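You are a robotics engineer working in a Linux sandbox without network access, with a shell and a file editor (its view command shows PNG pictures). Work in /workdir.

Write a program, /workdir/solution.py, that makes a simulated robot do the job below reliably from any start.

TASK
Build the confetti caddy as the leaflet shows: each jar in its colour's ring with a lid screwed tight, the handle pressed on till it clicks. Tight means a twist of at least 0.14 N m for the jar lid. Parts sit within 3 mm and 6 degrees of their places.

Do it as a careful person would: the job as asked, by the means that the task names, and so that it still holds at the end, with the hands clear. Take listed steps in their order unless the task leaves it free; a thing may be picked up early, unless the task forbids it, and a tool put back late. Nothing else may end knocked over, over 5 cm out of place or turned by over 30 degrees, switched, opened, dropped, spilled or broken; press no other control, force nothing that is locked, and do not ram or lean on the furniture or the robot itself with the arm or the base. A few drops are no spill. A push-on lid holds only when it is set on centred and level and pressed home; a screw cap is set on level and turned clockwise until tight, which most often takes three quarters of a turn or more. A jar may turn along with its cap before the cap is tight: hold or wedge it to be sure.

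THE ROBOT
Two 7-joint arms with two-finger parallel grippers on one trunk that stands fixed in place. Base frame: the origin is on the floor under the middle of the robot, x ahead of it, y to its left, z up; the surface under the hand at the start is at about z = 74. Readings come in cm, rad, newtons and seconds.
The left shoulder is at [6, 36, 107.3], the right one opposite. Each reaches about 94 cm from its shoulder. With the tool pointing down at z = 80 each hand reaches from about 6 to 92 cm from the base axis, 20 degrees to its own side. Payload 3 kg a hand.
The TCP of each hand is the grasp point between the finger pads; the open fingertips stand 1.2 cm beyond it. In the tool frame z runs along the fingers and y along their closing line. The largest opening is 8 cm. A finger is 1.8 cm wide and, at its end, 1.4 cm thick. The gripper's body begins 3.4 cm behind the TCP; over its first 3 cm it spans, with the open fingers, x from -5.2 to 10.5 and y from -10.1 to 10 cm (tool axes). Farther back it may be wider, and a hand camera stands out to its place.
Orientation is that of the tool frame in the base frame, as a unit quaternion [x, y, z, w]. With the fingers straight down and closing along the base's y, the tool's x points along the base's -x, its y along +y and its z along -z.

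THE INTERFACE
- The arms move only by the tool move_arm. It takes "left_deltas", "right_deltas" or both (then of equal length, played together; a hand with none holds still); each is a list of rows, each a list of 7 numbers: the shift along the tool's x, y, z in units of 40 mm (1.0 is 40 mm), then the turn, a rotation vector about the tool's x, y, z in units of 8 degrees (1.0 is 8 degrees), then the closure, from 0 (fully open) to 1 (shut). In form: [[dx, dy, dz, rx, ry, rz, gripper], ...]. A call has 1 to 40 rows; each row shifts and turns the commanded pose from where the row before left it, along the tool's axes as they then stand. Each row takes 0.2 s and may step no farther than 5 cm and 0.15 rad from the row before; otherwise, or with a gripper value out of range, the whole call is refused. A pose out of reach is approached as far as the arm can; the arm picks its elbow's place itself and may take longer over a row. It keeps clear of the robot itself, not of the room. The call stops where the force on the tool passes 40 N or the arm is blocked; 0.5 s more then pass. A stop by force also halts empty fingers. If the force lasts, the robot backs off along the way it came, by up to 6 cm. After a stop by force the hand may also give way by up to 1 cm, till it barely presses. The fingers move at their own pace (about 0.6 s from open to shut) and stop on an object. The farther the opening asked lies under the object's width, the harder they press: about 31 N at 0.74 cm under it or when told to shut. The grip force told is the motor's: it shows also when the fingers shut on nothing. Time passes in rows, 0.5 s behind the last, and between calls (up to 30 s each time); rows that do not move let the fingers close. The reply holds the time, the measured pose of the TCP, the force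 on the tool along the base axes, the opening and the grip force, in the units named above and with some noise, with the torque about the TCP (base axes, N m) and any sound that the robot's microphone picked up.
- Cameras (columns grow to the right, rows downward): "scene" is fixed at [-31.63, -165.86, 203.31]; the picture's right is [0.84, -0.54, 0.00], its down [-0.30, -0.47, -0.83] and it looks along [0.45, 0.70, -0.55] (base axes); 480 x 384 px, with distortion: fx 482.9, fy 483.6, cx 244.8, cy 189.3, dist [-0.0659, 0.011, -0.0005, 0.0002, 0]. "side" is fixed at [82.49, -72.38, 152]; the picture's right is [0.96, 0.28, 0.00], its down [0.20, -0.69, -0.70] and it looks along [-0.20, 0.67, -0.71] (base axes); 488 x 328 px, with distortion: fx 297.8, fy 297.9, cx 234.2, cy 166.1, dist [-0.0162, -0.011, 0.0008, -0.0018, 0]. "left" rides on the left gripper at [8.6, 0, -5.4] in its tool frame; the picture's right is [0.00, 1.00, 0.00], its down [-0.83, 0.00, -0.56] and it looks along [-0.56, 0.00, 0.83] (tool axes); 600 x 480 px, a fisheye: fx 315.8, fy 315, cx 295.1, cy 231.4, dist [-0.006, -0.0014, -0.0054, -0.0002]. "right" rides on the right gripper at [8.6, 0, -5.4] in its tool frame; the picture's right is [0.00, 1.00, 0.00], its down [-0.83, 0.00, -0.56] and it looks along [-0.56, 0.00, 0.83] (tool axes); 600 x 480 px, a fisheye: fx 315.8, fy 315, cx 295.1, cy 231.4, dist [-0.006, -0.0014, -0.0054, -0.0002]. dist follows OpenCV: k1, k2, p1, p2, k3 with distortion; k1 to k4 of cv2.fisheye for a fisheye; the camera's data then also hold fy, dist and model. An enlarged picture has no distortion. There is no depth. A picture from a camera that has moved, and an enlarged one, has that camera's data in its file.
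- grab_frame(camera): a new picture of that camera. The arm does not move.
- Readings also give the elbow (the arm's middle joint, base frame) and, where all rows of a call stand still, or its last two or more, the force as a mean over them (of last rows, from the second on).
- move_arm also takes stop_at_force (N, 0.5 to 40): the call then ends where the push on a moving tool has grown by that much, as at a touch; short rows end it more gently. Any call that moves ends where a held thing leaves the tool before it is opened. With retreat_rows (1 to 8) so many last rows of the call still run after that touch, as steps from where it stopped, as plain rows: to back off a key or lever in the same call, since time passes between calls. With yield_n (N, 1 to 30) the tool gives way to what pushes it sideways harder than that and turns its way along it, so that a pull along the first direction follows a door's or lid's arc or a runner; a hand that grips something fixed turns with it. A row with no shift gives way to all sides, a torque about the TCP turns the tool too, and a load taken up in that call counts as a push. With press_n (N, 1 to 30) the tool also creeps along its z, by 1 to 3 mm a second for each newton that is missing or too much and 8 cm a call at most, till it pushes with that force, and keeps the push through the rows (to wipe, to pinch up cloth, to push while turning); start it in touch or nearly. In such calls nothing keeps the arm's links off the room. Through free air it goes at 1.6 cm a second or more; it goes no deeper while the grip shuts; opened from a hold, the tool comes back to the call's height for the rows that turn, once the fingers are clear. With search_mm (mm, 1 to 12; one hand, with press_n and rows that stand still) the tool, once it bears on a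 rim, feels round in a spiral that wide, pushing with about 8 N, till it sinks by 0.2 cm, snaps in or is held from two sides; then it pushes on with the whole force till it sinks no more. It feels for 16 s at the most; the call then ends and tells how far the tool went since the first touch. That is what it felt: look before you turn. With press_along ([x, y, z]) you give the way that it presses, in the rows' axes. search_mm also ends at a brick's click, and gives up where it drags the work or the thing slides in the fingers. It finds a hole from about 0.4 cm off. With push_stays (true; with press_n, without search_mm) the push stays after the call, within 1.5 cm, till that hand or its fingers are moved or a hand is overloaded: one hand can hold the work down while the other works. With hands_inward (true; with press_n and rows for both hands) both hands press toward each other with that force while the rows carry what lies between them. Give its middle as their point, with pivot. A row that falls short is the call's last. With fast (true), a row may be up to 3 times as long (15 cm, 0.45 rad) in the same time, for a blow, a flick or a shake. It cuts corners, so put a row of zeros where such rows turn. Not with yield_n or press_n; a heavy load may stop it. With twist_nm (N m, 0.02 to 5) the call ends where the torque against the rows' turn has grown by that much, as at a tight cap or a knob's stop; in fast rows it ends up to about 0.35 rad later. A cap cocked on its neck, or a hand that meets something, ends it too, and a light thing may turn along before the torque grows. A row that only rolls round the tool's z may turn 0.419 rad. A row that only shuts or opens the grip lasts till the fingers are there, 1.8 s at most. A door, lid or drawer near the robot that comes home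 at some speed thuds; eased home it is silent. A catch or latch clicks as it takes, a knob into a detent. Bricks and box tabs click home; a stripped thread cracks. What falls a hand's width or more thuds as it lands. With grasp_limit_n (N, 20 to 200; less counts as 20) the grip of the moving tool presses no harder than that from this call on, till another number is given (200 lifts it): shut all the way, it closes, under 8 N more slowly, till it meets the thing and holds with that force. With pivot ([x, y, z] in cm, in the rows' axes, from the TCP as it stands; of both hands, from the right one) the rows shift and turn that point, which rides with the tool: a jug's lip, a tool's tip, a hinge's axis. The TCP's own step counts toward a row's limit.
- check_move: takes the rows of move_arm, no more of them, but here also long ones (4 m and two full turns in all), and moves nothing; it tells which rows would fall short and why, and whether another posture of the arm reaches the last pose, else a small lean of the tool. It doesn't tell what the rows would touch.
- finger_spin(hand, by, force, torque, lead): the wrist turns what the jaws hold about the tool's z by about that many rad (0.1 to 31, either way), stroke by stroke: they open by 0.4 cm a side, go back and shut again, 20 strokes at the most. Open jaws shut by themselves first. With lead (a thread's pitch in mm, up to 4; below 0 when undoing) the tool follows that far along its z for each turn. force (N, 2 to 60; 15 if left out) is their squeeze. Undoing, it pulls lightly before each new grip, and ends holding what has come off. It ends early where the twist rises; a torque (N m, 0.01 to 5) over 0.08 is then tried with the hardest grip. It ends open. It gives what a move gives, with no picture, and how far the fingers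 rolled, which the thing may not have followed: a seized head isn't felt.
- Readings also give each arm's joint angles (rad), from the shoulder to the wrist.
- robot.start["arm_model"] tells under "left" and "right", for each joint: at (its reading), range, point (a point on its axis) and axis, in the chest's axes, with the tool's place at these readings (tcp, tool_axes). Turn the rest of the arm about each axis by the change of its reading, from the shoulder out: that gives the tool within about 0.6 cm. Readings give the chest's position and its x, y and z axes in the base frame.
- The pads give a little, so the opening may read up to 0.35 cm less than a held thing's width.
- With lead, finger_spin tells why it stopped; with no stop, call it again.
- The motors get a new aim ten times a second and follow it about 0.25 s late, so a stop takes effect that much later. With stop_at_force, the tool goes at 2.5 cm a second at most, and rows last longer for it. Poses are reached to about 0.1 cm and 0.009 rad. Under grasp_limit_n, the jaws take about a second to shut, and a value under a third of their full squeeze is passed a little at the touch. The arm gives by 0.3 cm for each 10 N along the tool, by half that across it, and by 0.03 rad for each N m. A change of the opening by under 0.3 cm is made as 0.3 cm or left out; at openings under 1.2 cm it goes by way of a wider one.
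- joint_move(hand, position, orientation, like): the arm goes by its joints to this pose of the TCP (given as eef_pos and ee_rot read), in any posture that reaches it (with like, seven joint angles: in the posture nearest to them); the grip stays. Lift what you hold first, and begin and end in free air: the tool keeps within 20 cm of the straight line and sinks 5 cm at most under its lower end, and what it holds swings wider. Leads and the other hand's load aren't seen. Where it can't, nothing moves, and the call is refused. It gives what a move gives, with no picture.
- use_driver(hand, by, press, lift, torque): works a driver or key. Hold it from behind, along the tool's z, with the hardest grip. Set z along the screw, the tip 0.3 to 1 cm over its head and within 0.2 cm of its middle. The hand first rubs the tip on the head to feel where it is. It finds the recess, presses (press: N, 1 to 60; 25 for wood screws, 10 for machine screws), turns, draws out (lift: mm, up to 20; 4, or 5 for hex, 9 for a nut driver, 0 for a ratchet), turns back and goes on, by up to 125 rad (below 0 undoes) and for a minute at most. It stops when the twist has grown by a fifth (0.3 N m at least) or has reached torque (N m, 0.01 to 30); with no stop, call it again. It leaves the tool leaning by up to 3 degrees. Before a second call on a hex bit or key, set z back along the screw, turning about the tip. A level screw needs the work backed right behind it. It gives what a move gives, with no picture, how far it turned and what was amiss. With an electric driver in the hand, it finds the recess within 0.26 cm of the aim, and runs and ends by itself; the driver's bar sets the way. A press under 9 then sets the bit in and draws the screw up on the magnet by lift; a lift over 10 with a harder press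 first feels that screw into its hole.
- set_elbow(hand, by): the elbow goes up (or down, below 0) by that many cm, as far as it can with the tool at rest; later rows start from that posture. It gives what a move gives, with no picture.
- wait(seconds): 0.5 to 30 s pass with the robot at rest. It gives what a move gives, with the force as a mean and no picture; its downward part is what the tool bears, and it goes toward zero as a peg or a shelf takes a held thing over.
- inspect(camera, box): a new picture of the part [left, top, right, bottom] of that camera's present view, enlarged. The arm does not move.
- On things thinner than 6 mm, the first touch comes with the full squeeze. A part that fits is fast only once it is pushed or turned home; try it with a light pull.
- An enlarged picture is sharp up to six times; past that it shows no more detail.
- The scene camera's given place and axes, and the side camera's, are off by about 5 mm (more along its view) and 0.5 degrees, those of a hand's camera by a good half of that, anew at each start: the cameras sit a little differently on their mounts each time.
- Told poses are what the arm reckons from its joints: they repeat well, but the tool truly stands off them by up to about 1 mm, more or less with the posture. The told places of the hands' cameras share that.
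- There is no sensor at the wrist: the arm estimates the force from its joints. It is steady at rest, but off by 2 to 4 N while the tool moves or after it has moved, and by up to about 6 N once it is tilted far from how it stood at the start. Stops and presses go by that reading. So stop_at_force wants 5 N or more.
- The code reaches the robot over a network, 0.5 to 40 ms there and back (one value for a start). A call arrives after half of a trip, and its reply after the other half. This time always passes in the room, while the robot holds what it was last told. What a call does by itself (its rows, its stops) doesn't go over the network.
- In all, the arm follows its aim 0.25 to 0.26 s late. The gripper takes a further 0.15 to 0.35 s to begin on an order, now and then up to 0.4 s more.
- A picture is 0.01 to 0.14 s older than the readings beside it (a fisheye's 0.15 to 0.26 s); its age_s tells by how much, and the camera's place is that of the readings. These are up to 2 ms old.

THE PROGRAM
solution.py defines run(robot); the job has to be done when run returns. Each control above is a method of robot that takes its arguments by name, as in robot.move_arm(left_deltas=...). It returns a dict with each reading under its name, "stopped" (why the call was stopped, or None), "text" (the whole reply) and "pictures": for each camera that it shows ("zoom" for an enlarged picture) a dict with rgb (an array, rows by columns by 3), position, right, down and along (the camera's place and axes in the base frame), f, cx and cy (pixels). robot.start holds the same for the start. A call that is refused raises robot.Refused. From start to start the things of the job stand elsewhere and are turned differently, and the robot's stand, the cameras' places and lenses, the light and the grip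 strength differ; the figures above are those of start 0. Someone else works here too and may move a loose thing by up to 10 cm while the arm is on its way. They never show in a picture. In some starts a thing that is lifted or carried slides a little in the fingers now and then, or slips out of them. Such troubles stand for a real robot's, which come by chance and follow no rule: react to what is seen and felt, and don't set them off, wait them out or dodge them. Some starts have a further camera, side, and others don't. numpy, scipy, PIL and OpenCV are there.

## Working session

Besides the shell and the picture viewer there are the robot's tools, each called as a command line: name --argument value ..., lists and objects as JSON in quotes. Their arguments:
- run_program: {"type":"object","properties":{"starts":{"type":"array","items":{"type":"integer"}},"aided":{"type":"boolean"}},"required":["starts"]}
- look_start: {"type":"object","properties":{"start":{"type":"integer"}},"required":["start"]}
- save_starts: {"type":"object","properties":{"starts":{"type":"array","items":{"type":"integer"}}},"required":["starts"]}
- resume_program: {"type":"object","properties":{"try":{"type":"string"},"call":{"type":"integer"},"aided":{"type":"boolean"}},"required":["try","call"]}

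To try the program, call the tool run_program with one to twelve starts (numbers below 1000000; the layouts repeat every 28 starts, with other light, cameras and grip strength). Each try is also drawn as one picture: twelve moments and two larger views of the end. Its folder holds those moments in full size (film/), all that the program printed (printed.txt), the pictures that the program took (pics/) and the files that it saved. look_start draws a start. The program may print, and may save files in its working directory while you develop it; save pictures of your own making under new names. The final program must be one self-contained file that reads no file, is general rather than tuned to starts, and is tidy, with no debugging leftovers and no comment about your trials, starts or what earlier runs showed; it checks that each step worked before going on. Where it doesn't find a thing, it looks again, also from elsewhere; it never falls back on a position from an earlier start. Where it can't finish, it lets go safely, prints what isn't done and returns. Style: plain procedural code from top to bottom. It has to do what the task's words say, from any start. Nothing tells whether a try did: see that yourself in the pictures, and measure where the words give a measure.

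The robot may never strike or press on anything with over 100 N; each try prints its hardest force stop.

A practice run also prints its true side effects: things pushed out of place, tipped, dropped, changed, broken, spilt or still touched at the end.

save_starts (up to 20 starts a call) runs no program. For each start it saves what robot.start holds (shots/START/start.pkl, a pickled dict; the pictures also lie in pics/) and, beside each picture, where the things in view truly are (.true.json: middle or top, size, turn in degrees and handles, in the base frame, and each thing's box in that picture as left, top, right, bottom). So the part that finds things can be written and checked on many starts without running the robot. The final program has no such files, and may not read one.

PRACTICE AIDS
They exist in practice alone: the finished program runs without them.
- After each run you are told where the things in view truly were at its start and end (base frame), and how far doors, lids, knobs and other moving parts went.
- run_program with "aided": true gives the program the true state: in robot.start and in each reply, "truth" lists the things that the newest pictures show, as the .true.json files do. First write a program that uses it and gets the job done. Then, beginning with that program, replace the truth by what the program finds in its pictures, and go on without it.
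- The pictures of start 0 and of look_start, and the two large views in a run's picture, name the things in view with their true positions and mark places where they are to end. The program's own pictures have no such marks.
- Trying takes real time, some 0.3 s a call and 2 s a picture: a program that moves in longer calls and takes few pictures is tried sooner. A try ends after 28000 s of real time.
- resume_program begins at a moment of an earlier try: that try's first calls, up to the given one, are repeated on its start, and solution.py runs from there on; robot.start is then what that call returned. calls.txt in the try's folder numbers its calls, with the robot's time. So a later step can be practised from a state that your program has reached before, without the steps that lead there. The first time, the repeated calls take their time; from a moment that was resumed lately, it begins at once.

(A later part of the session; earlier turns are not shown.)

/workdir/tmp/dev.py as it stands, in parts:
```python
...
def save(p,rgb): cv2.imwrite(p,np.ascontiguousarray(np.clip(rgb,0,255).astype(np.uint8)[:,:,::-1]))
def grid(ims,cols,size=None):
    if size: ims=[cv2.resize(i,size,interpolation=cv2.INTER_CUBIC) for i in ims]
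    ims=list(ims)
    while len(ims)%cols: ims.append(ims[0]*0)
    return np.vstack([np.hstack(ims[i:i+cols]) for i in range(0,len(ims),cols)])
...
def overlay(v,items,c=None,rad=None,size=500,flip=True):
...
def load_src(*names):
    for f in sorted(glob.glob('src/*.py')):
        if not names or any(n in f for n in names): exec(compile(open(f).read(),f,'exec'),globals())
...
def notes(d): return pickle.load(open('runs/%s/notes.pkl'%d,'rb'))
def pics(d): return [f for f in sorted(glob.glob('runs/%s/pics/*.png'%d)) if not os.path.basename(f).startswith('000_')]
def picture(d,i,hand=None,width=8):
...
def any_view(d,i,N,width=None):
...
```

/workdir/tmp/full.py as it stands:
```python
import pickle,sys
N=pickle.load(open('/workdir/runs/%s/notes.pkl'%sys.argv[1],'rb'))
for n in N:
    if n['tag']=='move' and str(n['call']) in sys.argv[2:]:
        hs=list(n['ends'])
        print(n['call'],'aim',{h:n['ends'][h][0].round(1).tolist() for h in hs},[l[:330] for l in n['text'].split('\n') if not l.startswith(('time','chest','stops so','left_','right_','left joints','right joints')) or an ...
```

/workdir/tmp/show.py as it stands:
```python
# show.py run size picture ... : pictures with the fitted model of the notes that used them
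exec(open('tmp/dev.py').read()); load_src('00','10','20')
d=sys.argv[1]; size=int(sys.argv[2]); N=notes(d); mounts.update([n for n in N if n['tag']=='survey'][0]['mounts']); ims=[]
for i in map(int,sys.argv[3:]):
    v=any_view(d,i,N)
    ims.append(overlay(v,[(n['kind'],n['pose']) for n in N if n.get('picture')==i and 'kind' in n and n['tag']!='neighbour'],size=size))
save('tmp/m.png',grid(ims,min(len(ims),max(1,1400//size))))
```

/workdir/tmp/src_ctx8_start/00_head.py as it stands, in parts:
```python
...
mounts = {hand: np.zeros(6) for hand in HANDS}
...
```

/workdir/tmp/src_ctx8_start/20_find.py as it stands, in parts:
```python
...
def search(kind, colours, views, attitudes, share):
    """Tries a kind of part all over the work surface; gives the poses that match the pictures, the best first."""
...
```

```bash
cd /workdir && python tmp/full.py 032_start1 575 576 577 578 579 580 581 | cut -c1-420; python tmp/show.py 032_start1 500 191 193 && cp tmp/m.png tmp/m1.png; python tmp/notes.py 032_start12 425 446 | cut -c1-200;  python tmp/show.py 032_start12 400 168 169 170 171 173 175
```

```text
575 aim {'right': [65.7, -4.3, 90.3]} ['right_eef_pos: [65.59, -4.24, 90.33]', 'right_ee_rot: [0.003, 0.997, -0.001, -0.082]', 'right_ft_force: [-0.3, -0.7, 0.3]', 'right_gripper_width: 3.28', 'right_joint angles: [0.578, 0.654, -0.133, 1.532, 0.171, 1.112, 0.384]']
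576 aim {'right': [65.6, -4.2, 85.4]} ['right_eef_pos: [65.66, -4.27, 89.66]', 'right_ee_rot: [0.002, 0.997, -0.002, -0.082]', 'right_ft_force: [-0.2, -0.9, 0.5]', 'right_gripper_width: 3.28', 'right_joint angles: [0.576, 0.667, -0.131, 1.532, 0.171, 1.101, 0.382]', "stopped in row 10 (right hand): the force on the tool changed by as much as was asked; the commanded pose now lies on the row's line, as far along as th
577 aim {'right': [65.7, -4.3, 89.7]} ['right_eef_pos: [65.8, -4.3, 89.6]', 'right_ee_rot: [0.002, 0.997, 0.001, -0.08]', 'right_ft_force: [1.6, -0.7, 9.9]', 'right_gripper_width: 3.28', 'right_joint angles: [0.572, 0.668, -0.129, 1.531, 0.173, 1.096, 0.379]']
578 aim {'right': [65.8, -4.3, 89.6]} ['right_eef_pos: [65.64, -4.5, 89.51]', 'right_ee_rot: [0.013, 0.997, 0.005, -0.077]', 'right_ft_force: [2.0, 0.4, 8.5]', 'right_gripper_width: 3.25', 'right_joint angles: [0.562, 0.654, -0.117, 1.557, 0.173, 1.072, 0.396]', 'the right tool went since the first touch: [-0.14, -0.19, -0.09]']
579 aim {'right': [65.6, -4.5, 85.4]} ['right_eef_pos: [65.58, -4.47, 89.57]', 'right_ee_rot: [0.012, 0.997, 0.0, -0.078]', 'right_ft_force: [0.6, -0.3, 1.9]', 'right_gripper_width: 3.25', 'right_joint angles: [0.567, 0.656, -0.119, 1.552, 0.164, 1.082, 0.403]', "stopped in row 5 (right hand): the force on the tool changed by as much as was asked; the commanded pose now lies on the row's line, as far along as the too
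580 aim {'right': [65.6, -4.5, 89.6]} ['right_eef_pos: [65.62, -4.51, 89.55]', 'right_ee_rot: [0.013, 0.997, 0.001, -0.079]', 'right_ft_force: [1.3, 0.3, 10.1]', 'right_gripper_width: 3.25', 'right_joint angles: [0.564, 0.656, -0.119, 1.552, 0.166, 1.082, 0.403]']
581 aim {'right': [65.6, -4.5, 89.6]} ['right_eef_pos: [65.77, -4.48, 89.4]', 'right_ee_rot: [-0.001, 0.997, 0.002, -0.079]', 'right_ft_force: [2.0, 0.8, 9.3]', 'right_gripper_width: 3.25', 'right_joint angles: [0.55, 0.665, -0.101, 1.539, 0.155, 1.087, 0.382]', 'the right tool went since the first touch: [0.17, 0.02, -0.16]']
426 804s hold closed jar d[ 0.14 -0.03 -0.01] 1.3° q0.64 seen1.00 pic168 err[0.05 0.15 0.04] [0.37 0.64 0.66 0.64]
432 838s spin text=], [0.0, 1.0, 0.0], [0.0, 0.0, 1.0]]
fingers rolled: 2.356
strokes: 3
stopped: the twist at the wrist rose to the torque asked for stopped=the twist at the wrist rose to the torque asked for
434 841s spun name=pink jar
438 847s hold closed jar d[ 0.03 -0.11  0.01] 0.4° q0.66 seen0.76 pic170 err[ 0.07 -0.08  0.14] [0.37 0.66 0.72 0.6 ]
438 847s spun name=pink jar
445 865s hold closed jar d[-1.82 -0.03 -1.99] 20.5° q0.49 seen0.85 pic171 [0.19 0.32 0.35 0.49]
446 865s caddy plate d[-0.13  0.07  0.02] 0.0° q0.80 seen0.33 pic172 err[-0.01  0.12 -0.75]
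446 865s mark ring d[-0.08 -0.02  0.  ] 0.0° q0.51 seen0.21 pic172
```

View /workdir/tmp/m1.png

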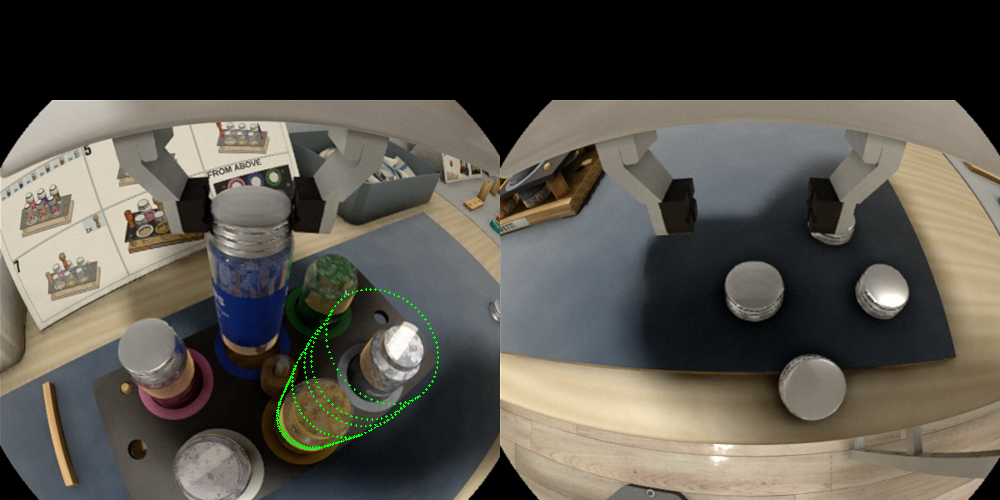

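View /workdir/tmp/m.png

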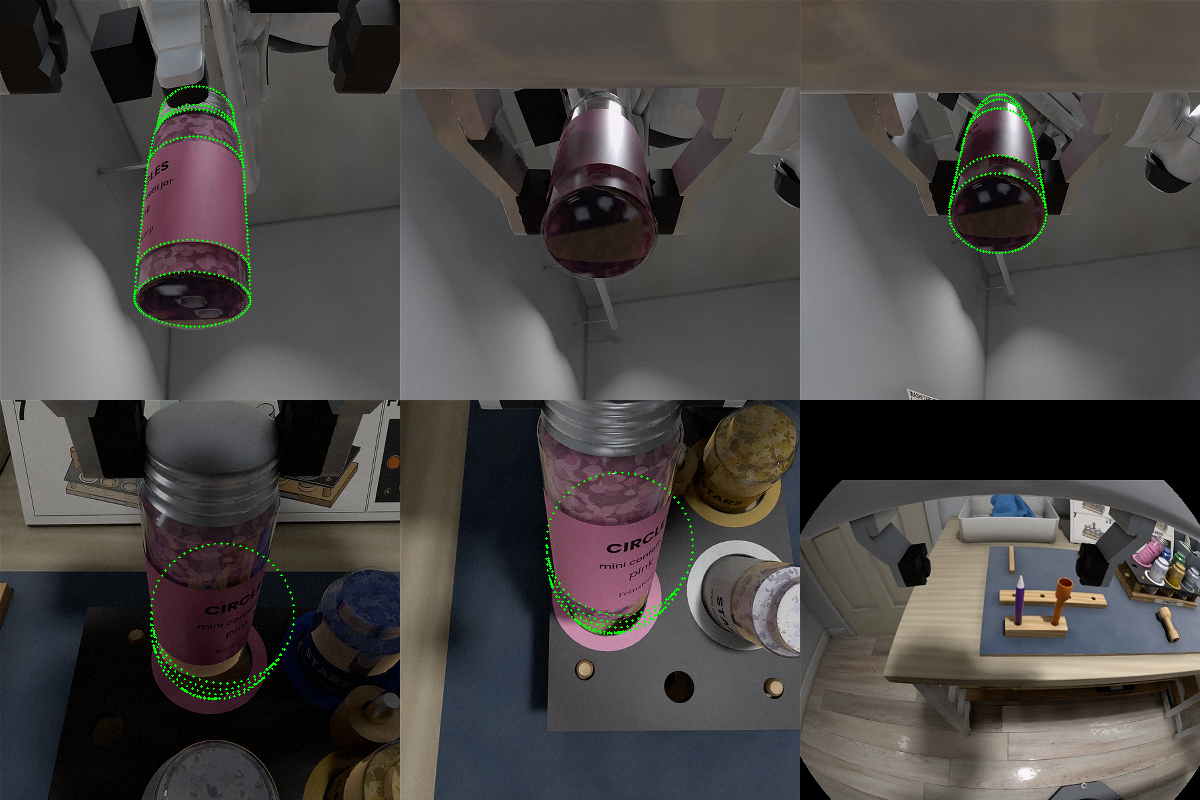

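```bash
cd /workdir && sed -i "s|def pics(d): return \[f for f in sorted(glob.glob('runs/%s/pics/\*.png'%d))|def pics(d): return [f for f in sorted(glob.glob('runs/%s/pics/*.png'%d),key=lambda f:(int(os.path.basename(f).split('_')[0]),f))|" tmp/dev.py && cat tmp/show.py && cat src/10_vision.py
```

```text
# show.py run size picture ... : pictures with the fitted model of the notes that used them
exec(open('tmp/dev.py').read()); load_src('00','10','20')
d=sys.argv[1]; size=int(sys.argv[2]); N=notes(d); mounts.update([n for n in N if n['tag']=='survey'][0]['mounts']); ims=[]
for i in map(int,sys.argv[3:]):
    v=any_view(d,i,N)
    ims.append(overlay(v,[(n['kind'],n['pose']) for n in N if n.get('picture')==i and 'kind' in n and n['tag']!='neighbour'],size=size))
save('tmp/m.png',grid(ims,min(len(ims),max(1,1400//size))))
# ---------------------------------------------------------------- pictures and model edges

def make_view(picture, hand, width):
    """A hand camera's picture with its geometry; what the gripper hides is blanked."""
    view = dict(hand=hand, told_eye=np.array(picture['position'], float), rgb=np.ascontiguousarray(picture['rgb']),
                told_axes=np.array([picture[k] for k in ('right', 'down', 'along')], float),
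                f=(picture['f'], picture.get('fy', picture['f'])), middle=(picture['cx'], picture['cy']),
                fisheye=picture['dist'].tolist() if picture.get('model') == 'fisheye' else None, floor=0, fields={})
    apply_mount(view)
    hidden = (picture['rgb'].max(2) == 0).astype(np.uint8) * bool(view['fisheye'])
    hidden = cv2.dilate(cv2.morphologyEx(hidden, cv2.MORPH_OPEN, np.ones((9, 9))), np.ones((9, 9)))
    palm = [[(-1.6, y, -4.8), (1.6, y + 2, -3.4)] for y in range(-10, 10, 2)]
    for low, high in [*hand_boxes(width)[:6], *np.array(palm)]:
        corners = view['told_eye'] + (box_points(low, high, 9) - CAMERA_PLACE) @ CAMERA_AXES.T @ view['told_axes']
        cover(hidden, view, corners)
    view['smooth'] = cv2.GaussianBlur(np.float32(view['rgb']), (0, 0), .7 if view['fisheye'] else 1.2)
    view['smooth'][hidden > 0] = np.nan
    return view


def cover(mask, view, points):
    cv2.fillConvexPoly(mask, cv2.convexHull(np.clip(project(view, points), -2e4, 2e4).astype(np.int32)), 1)


def apply_mount(view):
    """Corrects the told camera pose by the measured error of the camera's mount."""
    error = mounts[view['hand']]
    view['eye'] = view['told_eye'] + error[:3] @ view['told_axes']
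    view['axes'] = turn(error[3:]).T @ view['told_axes']


def project(view, points):
    q = (points - view['eye']).astype(np.float32) @ view['axes'].T.astype(np.float32)
    x, y, z = q[..., 0], q[..., 1], q[..., 2]
    if view['fisheye']:
        k1, k2, k3, k4 = view['fisheye']
        r = np.sqrt(x * x + y * y) + 1e-6
        t = np.minimum(np.arctan2(r, z), 1.3)
        s = t * t
        scale = t * (1 + s * (k1 + s * (k2 + s * (k3 + s * k4)))) / r
    else:
        scale = 1 / np.maximum(z, .01)
    return np.stack([x * scale * view['f'][0] + view['middle'][0], y * scale * view['f'][1] + view['middle'][1]], -1)


def sample(image, pixels, outside=np.nan, blend=cv2.INTER_LINEAR):
    flat = pixels.reshape(-1, 2).astype(np.float32)
    padded = np.resize(flat, (len(flat) // 1000 + 1, 1000, 2))
    values = cv2.remap(image, padded, None, blend, borderValue=(outside,) * 4)
    return values.reshape(-1, *image.shape[2:])[:len(flat)].reshape(pixels.shape[:-1] + image.shape[2:])


def circle_edges(x, y, z, radius, count=24):
    a = np.arange(count) * 2 * np.pi / count
    out = np.stack([np.cos(a), np.sin(a), 0 * a], 1)
    return np.hstack([[x, y, z] + radius * out, np.cross(UP, out)])


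def rectangle_edges(half_x, half_y, z):
    along_y = [[s * half_x, y, z, 0, 1, 0] for s in (-1, 1) for y in np.linspace(-.9, .9, 16) * half_y]
    along_x = [[x, s * half_y, z, 1, 0, 0] for s in (-1, 1) for x in np.linspace(-.8, .8, 8) * half_x]
    return np.array(along_y + along_x, float)


HOLE_EDGES = ([circle_edges(x, y, 0, .42) for x, y in PILLAR_HOLES]
              + [circle_edges(x, y, 0, .65) for x, y in TOOL_HOLES.values()])
FLAT_EDGES = {name: rectangle_edges(x, y, 0) for name, (x, y, _) in SLABS.items()}
FLAT_EDGES['base'] = np.vstack([FLAT_EDGES['base'], *HOLE_EDGES])
FLAT_EDGES['ring'] = np.vstack([circle_edges(0, 0, 0, 2.04), circle_edges(0, 0, 0, 2.75)])
FLAT_EDGES['plate'] = np.vstack([FLAT_EDGES['ring'] + [x, y, 0, 0, 0, 0] for x, y in RINGS.values()])
FLAT_EDGES['pin hole'], FLAT_EDGES['tool hole'] = circle_edges(0, 0, 0, .42), circle_edges(0, 0, 0, .71)


@functools.cache
def surface(kind):
    """Points on a part, in its own frame."""
    points = [circle_edges(0, 0, z, radius, 16)[:, :3] for radius, low, high in BULK[kind]
              for z in np.linspace(low, high, int((high - low) / .5) + 2)]
    return np.vstack(points + [box_points((-6.25, -12.5, -.6), (6.25, 12.5, 0), 1.5)] * (kind == 'plate'))


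def radius_at(profile, heights):
    outer = profile[np.argmin(profile[:, 1]):np.argmax(profile[:, 1]) + 2]
    return np.interp(heights, np.maximum.accumulate(outer[:, 1]) + np.arange(len(outer)) * 1e-6, outer[:, 0], 0, 0)


def turned_edges(kind, eye, spacing):
    """The outline and the sharp rims that an eye sees of a turned shape, as points and tangents."""
    profile = LOOKS[kind]
    far, bearing = np.hypot(eye[0], eye[1]) + 1e-6, np.arctan2(eye[1], eye[0])
    steps = np.diff(profile, axis=0)
    normals = unit(steps[:, ::-1] * [1, -1])
    facing = lambda i, j, a: normals[i, 0] * (far * np.cos(a) - profile[j, 0]) + normals[i, 1] * (eye[2] - profile[j, 1]) > 0
    found = []
    for i, ((r, h), step, (out, up)) in enumerate(zip(profile, steps, normals)):
        length = np.linalg.norm(step)
        cosine = (r * out - up * (eye[2] - h)) / (out * far) if out > .01 else 2
        if abs(cosine) < 1:
            count = int(length * np.hypot(far, (eye[2] - h) * .5) / np.hypot(far, eye[2] - h) / spacing + .5)
            found += [[r + step[0] * t, h + step[1] * t, side * np.arccos(cosine), step[0] / length, step[1] / length, 0]
                      for t in (np.arange(count) + .5) / max(count, 1) for side in (-1, 1)]
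        if i and r > 0:
            a = np.linspace(-np.pi, np.pi, max(8, int(2 * np.pi * r / spacing)), endpoint=False) + .1
            before, after = facing(i - 1, i, a), facing(i, i, a)
            convex = steps[i - 1, 0] * step[1] - steps[i - 1, 1] * step[0] > 0
            crease = before & after & ('jar' in kind or normals[i - 1] @ normals[i] < .3)
            found += [[r, h, x, 0, 0, 1] for x in a[crease | (convex & (before != after))]]
    r, h, a, t_out, t_up, t_round = np.array(found).T[..., None]
    out = np.hstack([np.cos(a + bearing), np.sin(a + bearing), 0 * a])
    points = r * out + h * UP
    ray = points[:, None] + unit(eye - points)[:, None] * np.geomspace(.15, 9, 24)[:, None]
    inside = np.hypot(ray[..., 0], ray[..., 1]) < radius_at(profile, ray[..., 2]) - .03
    return np.hstack([points, t_out * out + t_up * UP + t_round * np.cross(UP, out)])[~inside.any(1)]


def edges(kind, pose, view, spacing=.25):
    """The edges of a part that a view should show; what is sunk into a hole is left out."""
    p, R = pose
    local = FLAT_EDGES[kind] if kind in FLAT_EDGES else turned_edges(kind, (view['eye'] - p) @ R, spacing)
    points, tangents = p + local[:, :3] @ R.T, local[:, 3:] @ R.T
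    shown = points[:, 2] > min(view['floor'], p[2]) - .3
    return points[shown], tangents[shown]


def edge_offsets(view, points, tangents, span):
    """How far the nearest strong edge of the picture lies from each model edge, in which direction, and its weight."""
    across = unit(np.cross(points - view['eye'], tangents))
    pixel = np.linalg.norm(points - view['eye'], axis=1) / view['f'][0]
    reach = np.maximum(span, 2.5 * pixel)
    t = np.linspace(-1, 1, 33)
    line = points[:, None] + (reach[:, None] * t)[..., None] * across[:, None]
    step = (np.maximum(pixel, span / 16)[:, None] * across)[:, None]
    slide = (np.maximum(1.5 * pixel, .05)[:, None] * tangents)[:, None]
    read = lambda shift: sample(view['smooth'], project(view, line + shift))
    change = np.linalg.norm(sum(read(k * slide + step) - read(k * slide - step) for k in (-1, 0, 1)) @ SHADELESS, axis=2) / 3
    change = np.where(np.isfinite(change).all(1, keepdims=True), change, 0)
    peak = (change[:, 1:-1] >= change[:, :-2]) & (change[:, 1:-1] > change[:, 2:])
    merit = peak * np.sqrt(change[:, 1:-1]) * (1 - .5 * t[1:-1] ** 2)
    i, n = merit.argmax(1) + 1, np.arange(len(points))
    a, b, c = change[n, i - 1], change[n, i], change[n, i + 1]
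    offset = reach * (t[i] + np.clip((a - c) / (2 * np.minimum(a - 2 * b + c, -1e-6)), -.5, .5) / 16)
    faint = 3 + .06 * np.nan_to_num(read(0)[n, i]).mean(1)
    weight = (merit.max(1) > 0) * b ** 2 / (b ** 2 + faint ** 2) / (1 + (2 * offset / reach) ** 2) ** 2
    return offset, across, weight / (8 * np.hypot(.5 * pixel, .02) ** 2)


def fit(kind, pose, views, freedom, span=.4, frame=LEVEL):
    """Fits a pose to the pictures. freedom: the expected error in shift and turn along the frame's axes."""
    p, R = pose
    basis = np.kron(np.eye(2), frame) * freedom
    state = np.zeros(6)
    for reach in [span, span, *np.geomspace(span, .1, 7)]:
        normal, target = np.eye(6), -state
        for view in views:
            points, tangents = edges(kind, (p, R), view)
            offset, across, weight = edge_offsets(view, points, tangents, reach)
            rows = np.hstack([across, np.cross(points - p, across)]) @ basis
            normal, target = normal + (rows.T * weight) @ rows, target + (rows.T * weight) @ offset
        state = state + np.linalg.solve(normal, target)
        change = basis @ state
        p, R = pose[0] + change[:3], turn(change[3:]) @ pose[1]
    return p, R


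def edge_field(view, blur):
    """The direction of the picture's edges as a doubled angle; its length is near 1000 on a clear edge."""
    blur = round(max(blur, 1.) * 2) / 2
    if blur not in view['fields']:
        smooth = cv2.GaussianBlur(np.log(np.float32(view['rgb']) + 10) @ SHADELESS, (0, 0), blur)
        gx, gy = (cv2.Sobel(smooth, -1, *order, scale=blur / 8) for order in ((1, 0), (0, 1)))
        xx, yy, xy = (gx * gx).sum(2), (gy * gy).sum(2), (gx * gy).sum(2)
        field = np.dstack([xx - yy, 2 * xy]) / (xx + yy + .03 ** 2)[..., None]
        view['fields'][blur] = np.int16(1000 * field * np.isfinite(view['smooth'][..., :1]))
    return view['fields'][blur]


def edge_scores(view, kind, R, centres, blur):
    """How well the picture's edges match the part at each of some neighbouring places (1 at best)."""
    middle = centres.mean(0)
    points, tangents = edges(kind, (middle, R), view, .3 + 1.5 * blur)
    du, dv = unit(project(view, points + .1 * tangents) - project(view, points)).T
    field = edge_field(view, blur * view['f'][0] / np.linalg.norm(middle - view['eye']))
    found = sample(field, project(view, centres[:, None] + (points - middle)), 0)
    return (found[..., 0] @ (dv * dv - du * du) - found[..., 1] @ (2 * du * dv)) / (1000 * len(points))


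def share_seen(kind, pose, view):
    return np.isfinite(sample(view['smooth'], project(view, edges(kind, pose, view)[0]))[:, 0]).mean()


def match(kind, pose, views):
    """How well the edges of a part at this pose show in the pictures: near 0 by chance, 1 at best."""
    total = sum(edge_scores(view, kind, pose[1], pose[0][None], .07)[0] for view in views)
    return total / max(sum(share_seen(kind, pose, view) for view in views), .4 * min(len(views), 3), .4)


def flat_grid(middle, half_x, half_y, step):
    xs, ys = (np.arange(-int(half / step), int(half / step) + 1) * step for half in (half_x, half_y))
    return middle + np.stack(np.broadcast_arrays(xs[:, None], ys, 0), -1)


def lock_on(kind, pose, views, reach, step=.12, turns=(LEVEL,), frame=LEVEL):
    """Shifts a pose along a frame's x and y, by reach at most, and turns it to where its edges match the pictures best."""
    centres = pose[0] + flat_grid(0, reach, reach, step).reshape(-1, 3) @ frame.T
    scores = np.array([sum(edge_scores(view, kind, R @ pose[1], centres, step) for view in views) for R in turns])
    which, where = np.unravel_index(scores.argmax(), scores.shape)
    return centres[where], turns[which] @ pose[1]


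def tint(rgb):
    """Colour without brightness: log(red / green) and log(blue / green)."""
    logs = np.log(rgb + 3)
    return logs[..., ::2] - logs[..., 1:2]


def middle_value(values):
    """The median over the first axis, leaving out what is not seen."""
    ordered, count = np.sort(values, 0), np.isfinite(values).sum(0, keepdims=True)
    return np.take_along_axis(ordered, count // 2, 0)[0]


def find_slab(name, views, middle, half_x, half_y, yaws):
    """Finds the blue mat on the wooden table, or a wooden slab on the mat, by its size."""
    size_x, size_y, top = SLABS[name]
    step, best = .25, (-np.inf, None)
    for yaw in yaws:
        places = flat_grid(0, half_x + 3, half_y + 3, step) @ turn(UP * yaw).T + [*middle[:2], top]
        colours = [tint(sample(view['smooth'], project(view, places))) for view in views]
        warmth = middle_value(np.array([c[..., 0] - c[..., 1] for c in colours]))
        neutral = np.nanpercentile(warmth, [10, 90]).mean()
        warm = np.nan_to_num(np.clip((warmth - neutral) * 4, -1, 1)) * (-1 if name == 'mat' else 1)
        sizes = [(int(2 * (size_y + m) / step) | 1, int(2 * (size_x + m) / step) | 1) for m in (-1.5, 0, 1.5)]
        core, slab, around = (cv2.boxFilter(warm, -1, size, normalize=False, borderType=cv2.BORDER_CONSTANT) for size in sizes)
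        areas = np.diff(np.prod(sizes, 1))
        score = ((slab - core) / areas[0] - (around - slab) / areas[1]) / 2
        if score.max() > best[0]:
            best = score.max(), (places.reshape(-1, 3)[score.argmax()], turn(UP * yaw))
    return best[1], best[0]


def calibrate(views, base):
    """Finds the base's pose and the mount errors of both hand cameras from views of the base's holes."""
    holes = np.array([(x, y, 0) for x, y in [*PILLAR_HOLES, *TOOL_HOLES.values()]], float)
    sights = []
    for view in views:
        seen = np.isfinite(sample(view['smooth'], project(view, base[0] + holes @ base[1].T))[:, 0])
        if seen.sum() >= 4:
            pose = lock_on('base', base, [view], 2, .2, turn(np.arange(-.1, .11, .02)[:, None] * UP))
            pose = fit('base', pose, [view], [.5, .5, .5, .01, .01, .02], .35)
            if match('base', pose, [view]) > .6:
                sights.append((view, holes[seen], (pose[0] + holes[seen] @ pose[1].T - view['eye']) @ view['axes'].T))
    spread = np.array(([.3] * 3 + [.007] * 3) * 2 + [3, 3, .03, .1])

    def misfit(x):
        errors = [x / spread]
        for view, local, sight in sights:
            mount = x[6 * HANDS.index(view['hand']):][:6]
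            places = base[0] + x[12:15] + local @ (turn(UP * x[15]) @ base[1]).T
            expected = ((places - view['told_eye']) @ view['told_axes'].T - mount[:3]) @ turn(mount[3:])
            errors.append(np.cross(unit(sight), expected).ravel() / (.12 if view['fisheye'] else .08))
        return np.concatenate(errors)

    x = least_squares(misfit, np.zeros(16), x_scale=spread, loss='soft_l1', f_scale=2).x
    mounts.update(left=x[:6], right=x[6:12])
    for view in views:
        apply_mount(view)
    counts = [sum(view['hand'] == hand for view, _, _ in sights) for hand in HANDS]
    return (base[0] + x[12:15], turn(UP * x[15]) @ base[1]), min(counts)
```

```bash
cd /workdir && python tmp/show.py 032_start1 460 191 192 193 && cp tmp/m.png tmp/m1.png; cat > tmp/b1.py <<'E'
exec(open('tmp/dev.py').read()); load_src('00','10','20')
d='032_start12'; N=notes(d); mounts.update([n for n in N if n['tag']=='survey'][0]['mounts']); ims=[]
for i in (167,171,173):
    v=any_view(d,i,N); n=[n for n in N if n.get('picture')==i and n['tag']=='hold'][0]
    v['rgb']=np.uint8(np.clip(v['rgb']*1.8,0,255))
    ims.append(overlay(v,[(n['kind'],n['before'])],size=460)); print(i,n['before'][0],n['before'][1][:,2],n['tool'][0],n['tool'][1][:,2],[t for t in n['truth'] if 'pink' in t[0]])
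save('tmp/m.png',np.vstack([grid(ims,3),cv2.imread('tmp/m1.png')[:,:,::-1]]))
E
python tmp/b1.py
```

```text
167 [54.905 -6.132 97.051] [-0.001  0.001  1.   ] [ 54.92  -6.27 101.92] [ 0.016 -0.004 -1.   ] [('pink confetti jar', [55.0, -6.3, 97.0], -144.0, 0)]
171 [72.073  1.877 87.077] [0.002 0.002 1.   ] [72.34  1.89 91.93] [ 0.018 -0.002 -1.   ] [('pink confetti jar', [72.0, 2.0, 87.0], -142.0, 2)]
173 [72.113  1.929 87.148] [ 0.001 -0.     1.   ] [72.22 -2.41 92.83] [-0.014  0.332 -0.943] [('pink confetti jar', [72.3, -0.1, 88.4], 130.0, 24)]
```

View /workdir/tmp/m.png

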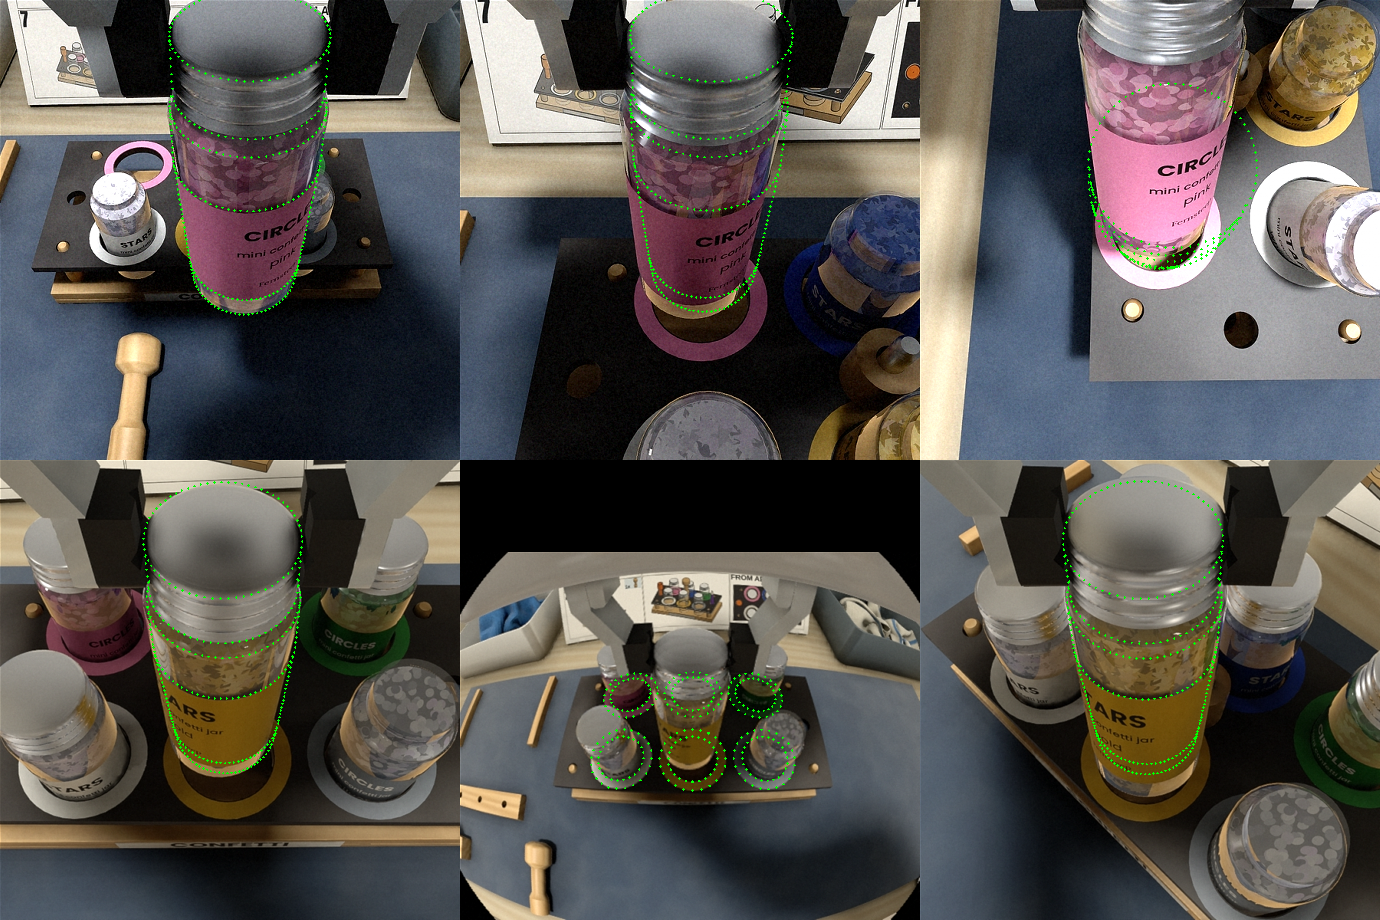

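```bash
cd /workdir && python tmp/notes.py 032_start15 660 700 way,touch,search,trouble,hold,refit,seated,press,move,done | cut -c1-170 | tail -32; python tmp/full.py 032_start15 685 686 687 688 689 694 695 | cut -c1-330; python tmp/notes.py 032_start12 100 235 way,trouble,survey,done,touch | cut -c1-170
```

```text
672 1336s refit handle d[-0.02  0.07 -0.02] 1.2° q0.97 seen1.00 pic227
673 1337s move {'right': [-0.02, -0.07, 0.02]} {} 
674 1337s refit handle d[ 0.   -0.02 -0.01] 0.4° q0.97 seen1.00 pic228
675 1338s move {'right': [-0.02, -0.05, 0.06]} {} 
676 1341s move {'right': [0.04, 0.08, -0.03]} {'stop_at_force': 7} 
677 1342s move {'right': [0.0, 0.0, 0.01]} {} 
678 1346s move {'right': [0.04, -0.03, 0.07]} {'stop_at_force': 20} 
679 1346s hold handle d[ 0.03  0.01 -0.02] 0.9° q0.92 seen0.80 pic229 [0.9  0.92 0.92 0.86]
680 1353s move {'right': [0.01, 0.09, -0.04]} {} 
681 1353s hold handle d[-0.14  0.07 -0.12] 0.7° q0.85 seen0.80 pic230 [0.39 0.85 0.86 0.73]
682 1355s move {'right': [0.0, 0.01, 0.02]} {} 
683 1357s move {'right': [0.02, -0.06, 0.58]} {'stop_at_force': 7} stopped in row 7 (right hand): the force on the tool changed by as much as was asked; the 
683 1357s touch None left -0.02
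684 1358s move {'right': [-0.01, 0.01, 0.0]} {} 
685 1359s move {'right': [0.01, 0.01, 0.01]} {} 
686 1359s refit handle d[ 0.01 -0.01 -0.01] 0.1° q0.85 seen1.00 pic231
686 1359s way handle left cost 0.0 0/0>0/0 to handle arc 20 h3.0
687 1362s move {'right': [-2.12, 33.0, -0.12]} {} 
687 1362s trouble text=the right arm did not get to its aim: it fell short
688 1363s move {'left': [-0.01, 0.01, 0.0]} {} 
689 1364s move {'left': [0.0, -0.01, -0.01]} {} 
690 1365s move {'right': [0.01, 0.0, 0.0]} {} 
691 1365s move {'right': [-0.14, 0.06, -4.26]} {} 
692 1367s move {'left': [-0.03, 0.01, -0.01]} {} 
693 1368s move {'left': [-0.01, 0.0, 0.0]} {} 
695 1370s move {'right': [-2.32, 32.22, 0.4]} {} 
695 1370s trouble text=the right arm did not get to its aim: it fell short
696 1370s move {'left': [-0.01, 0.01, 0.0]} {} 
697 1372s move {'left': [0.02, 0.02, 0.05]} {} 
698 1372s move {'right': [0.01, 0.0, 0.0]} {} 
699 1373s move {'right': [-0.17, 0.06, -4.45]} {} 
700 1375s move {'left': [-0.02, -0.04, -0.03]} {} 
685 aim {'right': [57.8, -18.6, 87.8]} ['right_eef_pos: [57.77, -18.58, 87.85]', 'right_ee_rot: [-0.475, 0.818, 0.151, 0.285]', 'right_ft_force: [0.6, -0.2, -0.3]', 'right_gripper_width: 4.14', 'right_joint angles: [-0.34, 0.562, 0.365, 2.08, -2.019, -0.419, 1.007]']
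687 aim {'right': [60.0, -54.0, 99.0]} ['right_eef_pos: [57.88, -21.0, 98.88]', 'right_ee_rot: [-0.448, 0.841, 0.15, 0.265]', 'right_ft_force: [-1.9, -0.1, -0.9]', 'right_gripper_width: 4.14', 'right_joint angles: [-0.649, 0.463, 0.827, 1.881, -2.854, -0.571, 2.004]', 'right hand out of reach, approached as far as the arm can: r
688 aim {'left': [60.1, 54.0, 99.0]} ['left_eef_pos: [60.11, 54.04, 99.04]', 'left_ee_rot: [0.003, 1.0, 0.0, 0.0]', 'left_ft_force: [0.8, -0.5, 0.2]', 'left_gripper_width: 3.61', 'left_joint angles: [-0.227, 0.157, -0.098, 2.087, 0.021, 0.899, -0.342]']
689 aim {'left': [60.1, 54.0, 104.0]} ['left_eef_pos: [60.11, 54.03, 104.03]', 'left_ee_rot: [0.003, 1.0, 0.0, 0.0]', 'left_ft_force: [0.9, 0.2, -1.5]', 'left_gripper_width: 3.61', 'left_joint angles: [-0.225, 0.098, -0.099, 2.03, 0.012, 1.016, -0.337]']
695 aim {'right': [60.0, -54.0, 99.0]} ['right_eef_pos: [57.68, -21.78, 99.4]', 'right_ee_rot: [-0.435, 0.848, 0.147, 0.265]', 'right_ft_force: [0.5, 0.6, -0.3]', 'right_gripper_width: 5.36', 'right_joint angles: [-0.665, 0.435, 0.82, 1.897, -2.827, -0.576, 2.004]', 'right hand out of reach, approached as far as the arm can: row
106 192s touch pillar 3 left -0.00
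109 194s done name=pillar 3
109 194s trouble text=no part for the pillar 4 is in sight and in reach
135 236s survey [68.78 -4.43 76.59] pillar* pillar* pillar* plate scoop pen pink j blue j green  gold j white  silver lid lid lid lid lid lid handle pillar
135 236s trouble text=no part for the pillar 4 is in sight and in reach
161 290s survey [68.76 -4.42 76.62] pillar* pillar* pillar* plate scoop pen pink j blue j green  gold j white  silver lid lid lid lid lid lid handle pillar
161 290s trouble text=no part for the pillar 4 is in sight and in reach
190 347s survey [68.74 -4.39 76.6 ] pillar* pillar* pillar* plate scoop pen pink j blue j green  gold j white  silver lid lid lid lid lid lid handle pillar
190 347s trouble text=no part for the pillar 4 is in sight and in reach
220 404s survey [68.78 -4.41 76.55] pillar* pillar* pillar* plate scoop pen pink j blue j green  gold j white  silver lid lid lid lid lid lid handle pillar
220 404s way pillar right cost 19.3 29/-173>29/180 to None arc 1 h0.5
```

```bash
cd /workdir && cat > tmp/searches.py <<'E'
import sys,glob,pickle,collections
C=collections.defaultdict(list)
for d in sorted(sum([glob.glob('runs/%s_start*'%r) for r in sys.argv[1:]],[])):
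    try: N=pickle.load(open(d+'/notes.pkl','rb'))
    except: continue
    for n in N:
        if n['tag']=='hold': kind=n['kind']
        if n['tag']=='touch' and n['name']: cur=[d[5:]+' c%d'%n['call'],round(n['left'],2)]; C[kind].append(cur)
        if n['tag']=='search': cur.append(round(n['left'],2))
for k,L in C.items():
    print(k,len(L),'with search',sum(len(c)>2 for c in L))
    for c in L:
        if len(c)>2: print('    ',c[0],*c[1:])
E
python tmp/searches.py 030 031 032
```

```text
pillar 79 with search 16
     030_start0 c104 0.78 0.12
     030_start4 c64 0.92 0.01
     030_start6 c135 0.75 -0.02
     030_start8 c64 0.97 0.05
     030_start8 c107 0.78 0.03
     030_start8 c129 0.82 0.05
     031_start1 c102 0.8 -0.07
     031_start12 c65 0.7 -0.0
     031_start2 c104 0.69 -0.01
     031_start2 c126 0.86 0.07
     032_start1 c162 0.98 0.04
     032_start12 c257 1.1 0.18
     032_start13 c115 0.73 -0.37
     032_start13 c165 0.76 -0.27
     032_start14 c125 0.85 0.1
     032_start16 c83 0.82 0.11
plate 17 with search 1
     031_start11 c199 3.95 -0.0
jar 101 with search 1
     030_start0 c324 0.39 0.38 0.39 0.36 0.35
lid 80 with search 19
     030_start0 c375 0.58 0.03
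     030_start6 c364 0.63 0.05
     030_start6 c467 0.54 -0.14
     030_start6 c519 0.53 0.0
     030_start8 c600 0.53 0.05
     031_start11 c338 0.75 0.09
     031_start11 c491 0.45 -0.03
     031_start2 c481 0.62 0.04
     031_start9 c356 0.66 0.58 -0.08
     031_start9 c417 0.53 0.09
     032_start1 c441 0.4 0.03
     032_start1 c544 0.48 0.05
     032_start13 c447 0.57 0.01
     032_start15 c439 0.66 0.05
     032_start16 c403 0.61 0.05
     032_start16 c598 0.58 0.11
     032_start9 c395 0.6 0.01
     032_start9 c464 0.68 0.09
     032_start9 c521 0.6 -0.03
closed jar 82 with search 7
     030_start8 c527 3.19 -0.24
     032_start1 c576 3.62 3.53 3.38 3.26 3.28
     032_start1 c597 3.3 3.36 3.39 3.4 3.44
     032_start1 c909 3.48 3.15 3.1 3.11 3.08
     032_start12 c448 2.7 2.68 2.65 2.61 2.6
     032_start12 c469 0.88 0.73 0.73 0.71 0.7
     032_start15 c572 3.3 -0.17
scoop 10 with search 3
     030_start6 c620 0.97 -0.0
     031_start11 c674 0.99 0.05
     032_start9 c678 1.05 0.05
pen 11 with search 1
     030_start6 c642 1.05 1.03 1.03 1.02 1.02
handle 8 with search 4
     030_start8 c778 1.39 0.01
     031_start11 c736 1.39 0.04
     032_start10 c786 1.38 0.13
     032_start9 c837 1.42 0.14
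```

```bash
cd /workdir && python tmp/notes.py 032_start15 655 672 way | cut -c1-170; python tmp/full.py 032_start15 668 669 670 671 673 676 678 680 682 | sed 's/right_ft_force[^]]*]//; s/right_gripper_width[^,]*,//' | cut -c1-330; python - <<'E'
import pickle,glob,re,numpy as np
d=pickle.load(open(glob.glob('shots/*/start.pkl')[0],'rb'))
print([j['range'] for j in d['arm_model']['right']['joints']] if 'joints' in d['arm_model']['right'] else d['arm_model']['right'])
for r in sorted(glob.glob('runs/03[12]_start*')):
    try: N=pickle.load(open(r+'/notes.pkl','rb'))
    except: continue
    A={h:np.array([[n['call']]+eval(re.search(h+'_joint angles: (.*)',n['text'])[1]) for n in N if n['tag']=='move']) for h in('left','right')}
    print(r[5:],*['%s j5 %.2f..%.2f j6 %.2f..%.2f j1 %.2f j3 %.2f'%(h[0],a[:,5].min(),a[:,5].max(),a[:,6].min(),a[:,6].max(),abs(a[:,1]).max(),abs(a[:,3]).max()) for h,a in A.items()])
E
```

```text
666 1318s way handle right cost 7.9 49/179>37/59 to None arc 12 h2.9
668 aim {'right': [59.9, -54.0, 99.1]} ['right_eef_pos: [59.93, -54.0, 99.14]', 'right_ee_rot: [-0.002, 1.0, 0.0, 0.003]', '', ' 'right_joint angles: [-0.101, 0.152, -0.227, 2.098, 0.045, 0.892, -0.358]']
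669 aim {'right': [50.5, 2.0, 83.8]} ['right_eef_pos: [50.42, 2.05, 89.98]', 'right_ee_rot: [0.909, -0.008, 0.418, 0.003]', '', ' 'right_joint angles: [0.305, 0.332, 0.494, 2.257, -1.775, 0.705, -0.846]']
670 aim {'right': [50.5, 2.0, 83.8]} ['right_eef_pos: [50.4, 2.07, 83.77]', 'right_ee_rot: [0.909, -0.007, 0.418, 0.003]', '', ' 'right_joint angles: [0.342, 0.489, 0.461, 2.213, -1.916, 0.768, -0.717]']
673 aim {'right': [50.5, 2.1, 79.9]} ['right_eef_pos: [50.45, 2.03, 79.88]', 'right_ee_rot: [0.914, -0.005, 0.406, 0.0]', '', ' 'right_joint angles: [0.354, 0.586, 0.438, 2.171, -1.983, 0.775, -0.67]']
676 aim {'right': [50.5, 2.1, 76.6]} ['right_eef_pos: [50.51, 2.15, 76.61]', 'right_ee_rot: [0.912, -0.006, 0.41, 0.001]', '', ' 'right_joint angles: [0.358, 0.681, 0.438, 2.133, -2.049, 0.822, -0.623]']
678 aim {'right': [50.5, 2.2, 82.6]} ['right_eef_pos: [50.55, 2.12, 82.69]', 'right_ee_rot: [0.912, -0.006, 0.41, 0.001]', '', ' 'right_joint angles: [0.33, 0.52, 0.466, 2.197, -1.934, 0.761, -0.717]']
680 aim {'right': [57.8, -18.6, 84.2]} ['right_eef_pos: [57.78, -18.48, 84.2]', 'right_ee_rot: [-0.478, 0.819, 0.153, 0.278]', '', ' 'right_joint angles: [-0.407, 0.67, 0.435, 2.059, -2.037, -0.351, 0.956]']
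682 aim {'right': [57.9, -18.6, 82.5]} ['right_eef_pos: [57.88, -18.62, 82.48]', 'right_ee_rot: [-0.475, 0.819, 0.15, 0.286]', '', ' 'right_joint angles: [-0.527, 0.747, 0.546, 2.079, -2.011, -0.262, 0.848]']
{'at': [0.55397, 0.17488, 0.09268, 2.05041, -0.02094, 0.91804, 0.65694], 'range': [[-2.86234, 2.86234], [-1.72788, 1.72788], [-2.86234, 2.86234], [0.10472, 3.03687], [-2.86234, 2.86234], [-0.57596, 3.12414], [-3.64774, 2.07694]], 'point': [[6.0, -36.0, 0.0], [6.0, -36.0, 0.0], [10.67, -33.11, 31.12], [17.15, -28.2, 29.69], [45.35, -6.64, 12.89], [45.35, -6.64, 12.89], [52.31, -1.26, 2.18]], 'axis': [[0.0, 0.0, 1.0], [-0.5261, 0.8504, 0.0], [0.1479, 0.0915, 0.9848], [-0.6014, 0.7988, 0.0161], [0.6283, 0.4853, -0.6081], [-0.6115, 0.7912, -0.0005], [-0.0004, -0.0009, -1.0]], 'slides': [False, False, False, False, False, False, False], 'tcp': [52.31, -1.27, -7.82], 'tool_axes': [[-1.0, -0.0011, 0.0004], [-0.0011, 1.0, -0.0009], [-0.0004, -0.0009, -1.0]]}
031_start1 l j5 -0.41..0.25 j6 0.21..1.19 j1 0.95 j3 0.94 r j5 -0.51..0.29 j6 0.14..1.12 j1 0.70 j3 0.56
031_start10 l j5 -0.99..2.19 j6 0.11..1.40 j1 1.05 j3 0.84 r j5 -0.99..2.27 j6 0.14..1.49 j1 1.82 j3 0.96
031_start11 l j5 -1.85..2.24 j6 0.20..1.38 j1 1.08 j3 0.93 r j5 -2.60..2.15 j6 -0.19..1.41 j1 1.59 j3 1.40
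031_start12 l j5 -0.41..0.47 j6 0.21..1.20 j1 1.04 j3 1.03 r j5 -0.38..0.24 j6 0.12..1.07 j1 0.69 j3 0.72
031_start2 l j5 -0.75..1.96 j6 0.14..1.34 j1 1.27 j3 0.95 r j5 -0.64..2.00 j6 0.19..1.64 j1 1.31 j3 0.66
031_start3 l j5 -0.35..0.35 j6 0.09..1.19 j1 0.59 j3 0.71 r j5 -0.40..0.17 j6 0.24..1.20 j1 0.98 j3 0.69
031_start5 l j5 -0.75..0.23 j6 0.22..1.32 j1 0.59 j3 0.64 r j5 -0.69..0.26 j6 0.24..1.33 j1 0.95 j3 0.80
031_start9 l j5 -0.41..2.03 j6 0.20..1.47 j1 0.87 j3 0.70 r j5 -0.49..2.10 j6 0.20..1.60 j1 1.04 j3 0.65
032_start1 l j5 -0.52..2.17 j6 0.21..1.34 j1 0.93 j3 0.59 r j5 -1.58..2.14 j6 0.13..1.42 j1 0.86 j3 0.69
032_start10 l j5 -0.95..2.27 j6 0.11..1.52 j1 1.03 j3 0.78 r j5 -1.65..2.27 j6 0.13..1.80 j1 1.38 j3 0.98
032_start12 l j5 -0.41..2.21 j6 0.21..1.38 j1 0.98 j3 0.95 r j5 -1.10..0.98 j6 0.11..1.73 j1 1.81 j3 0.96
032_start13 l j5 -0.76..2.13 j6 0.07..2.03 j1 1.25 j3 0.98 r j5 -0.54..2.30 j6 0.25..1.36 j1 0.86 j3 0.61
032_start14 l j5 -0.63..2.27 j6 0.20..1.42 j1 0.92 j3 0.70 r j5 -0.59..2.19 j6 -0.27..1.46 j1 2.08 j3 1.32
032_start15 l j5 -0.83..2.10 j6 0.13..1.41 j1 0.95 j3 0.91 r j5 -2.86..2.21 j6 -0.58..1.36 j1 0.83 j3 0.94
032_start16 l j5 -0.53..2.34 j6 0.25..1.44 j1 1.04 j3 0.65 r j5 -0.64..2.14 j6 0.08..1.48 j1 1.03 j3 0.68
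032_start9 l j5 -1.84..2.10 j6 0.19..1.40 j1 0.93 j3 0.73 r j5 -2.38..2.11 j6 -0.14..1.72 j1 2.86 j3 2.30
```

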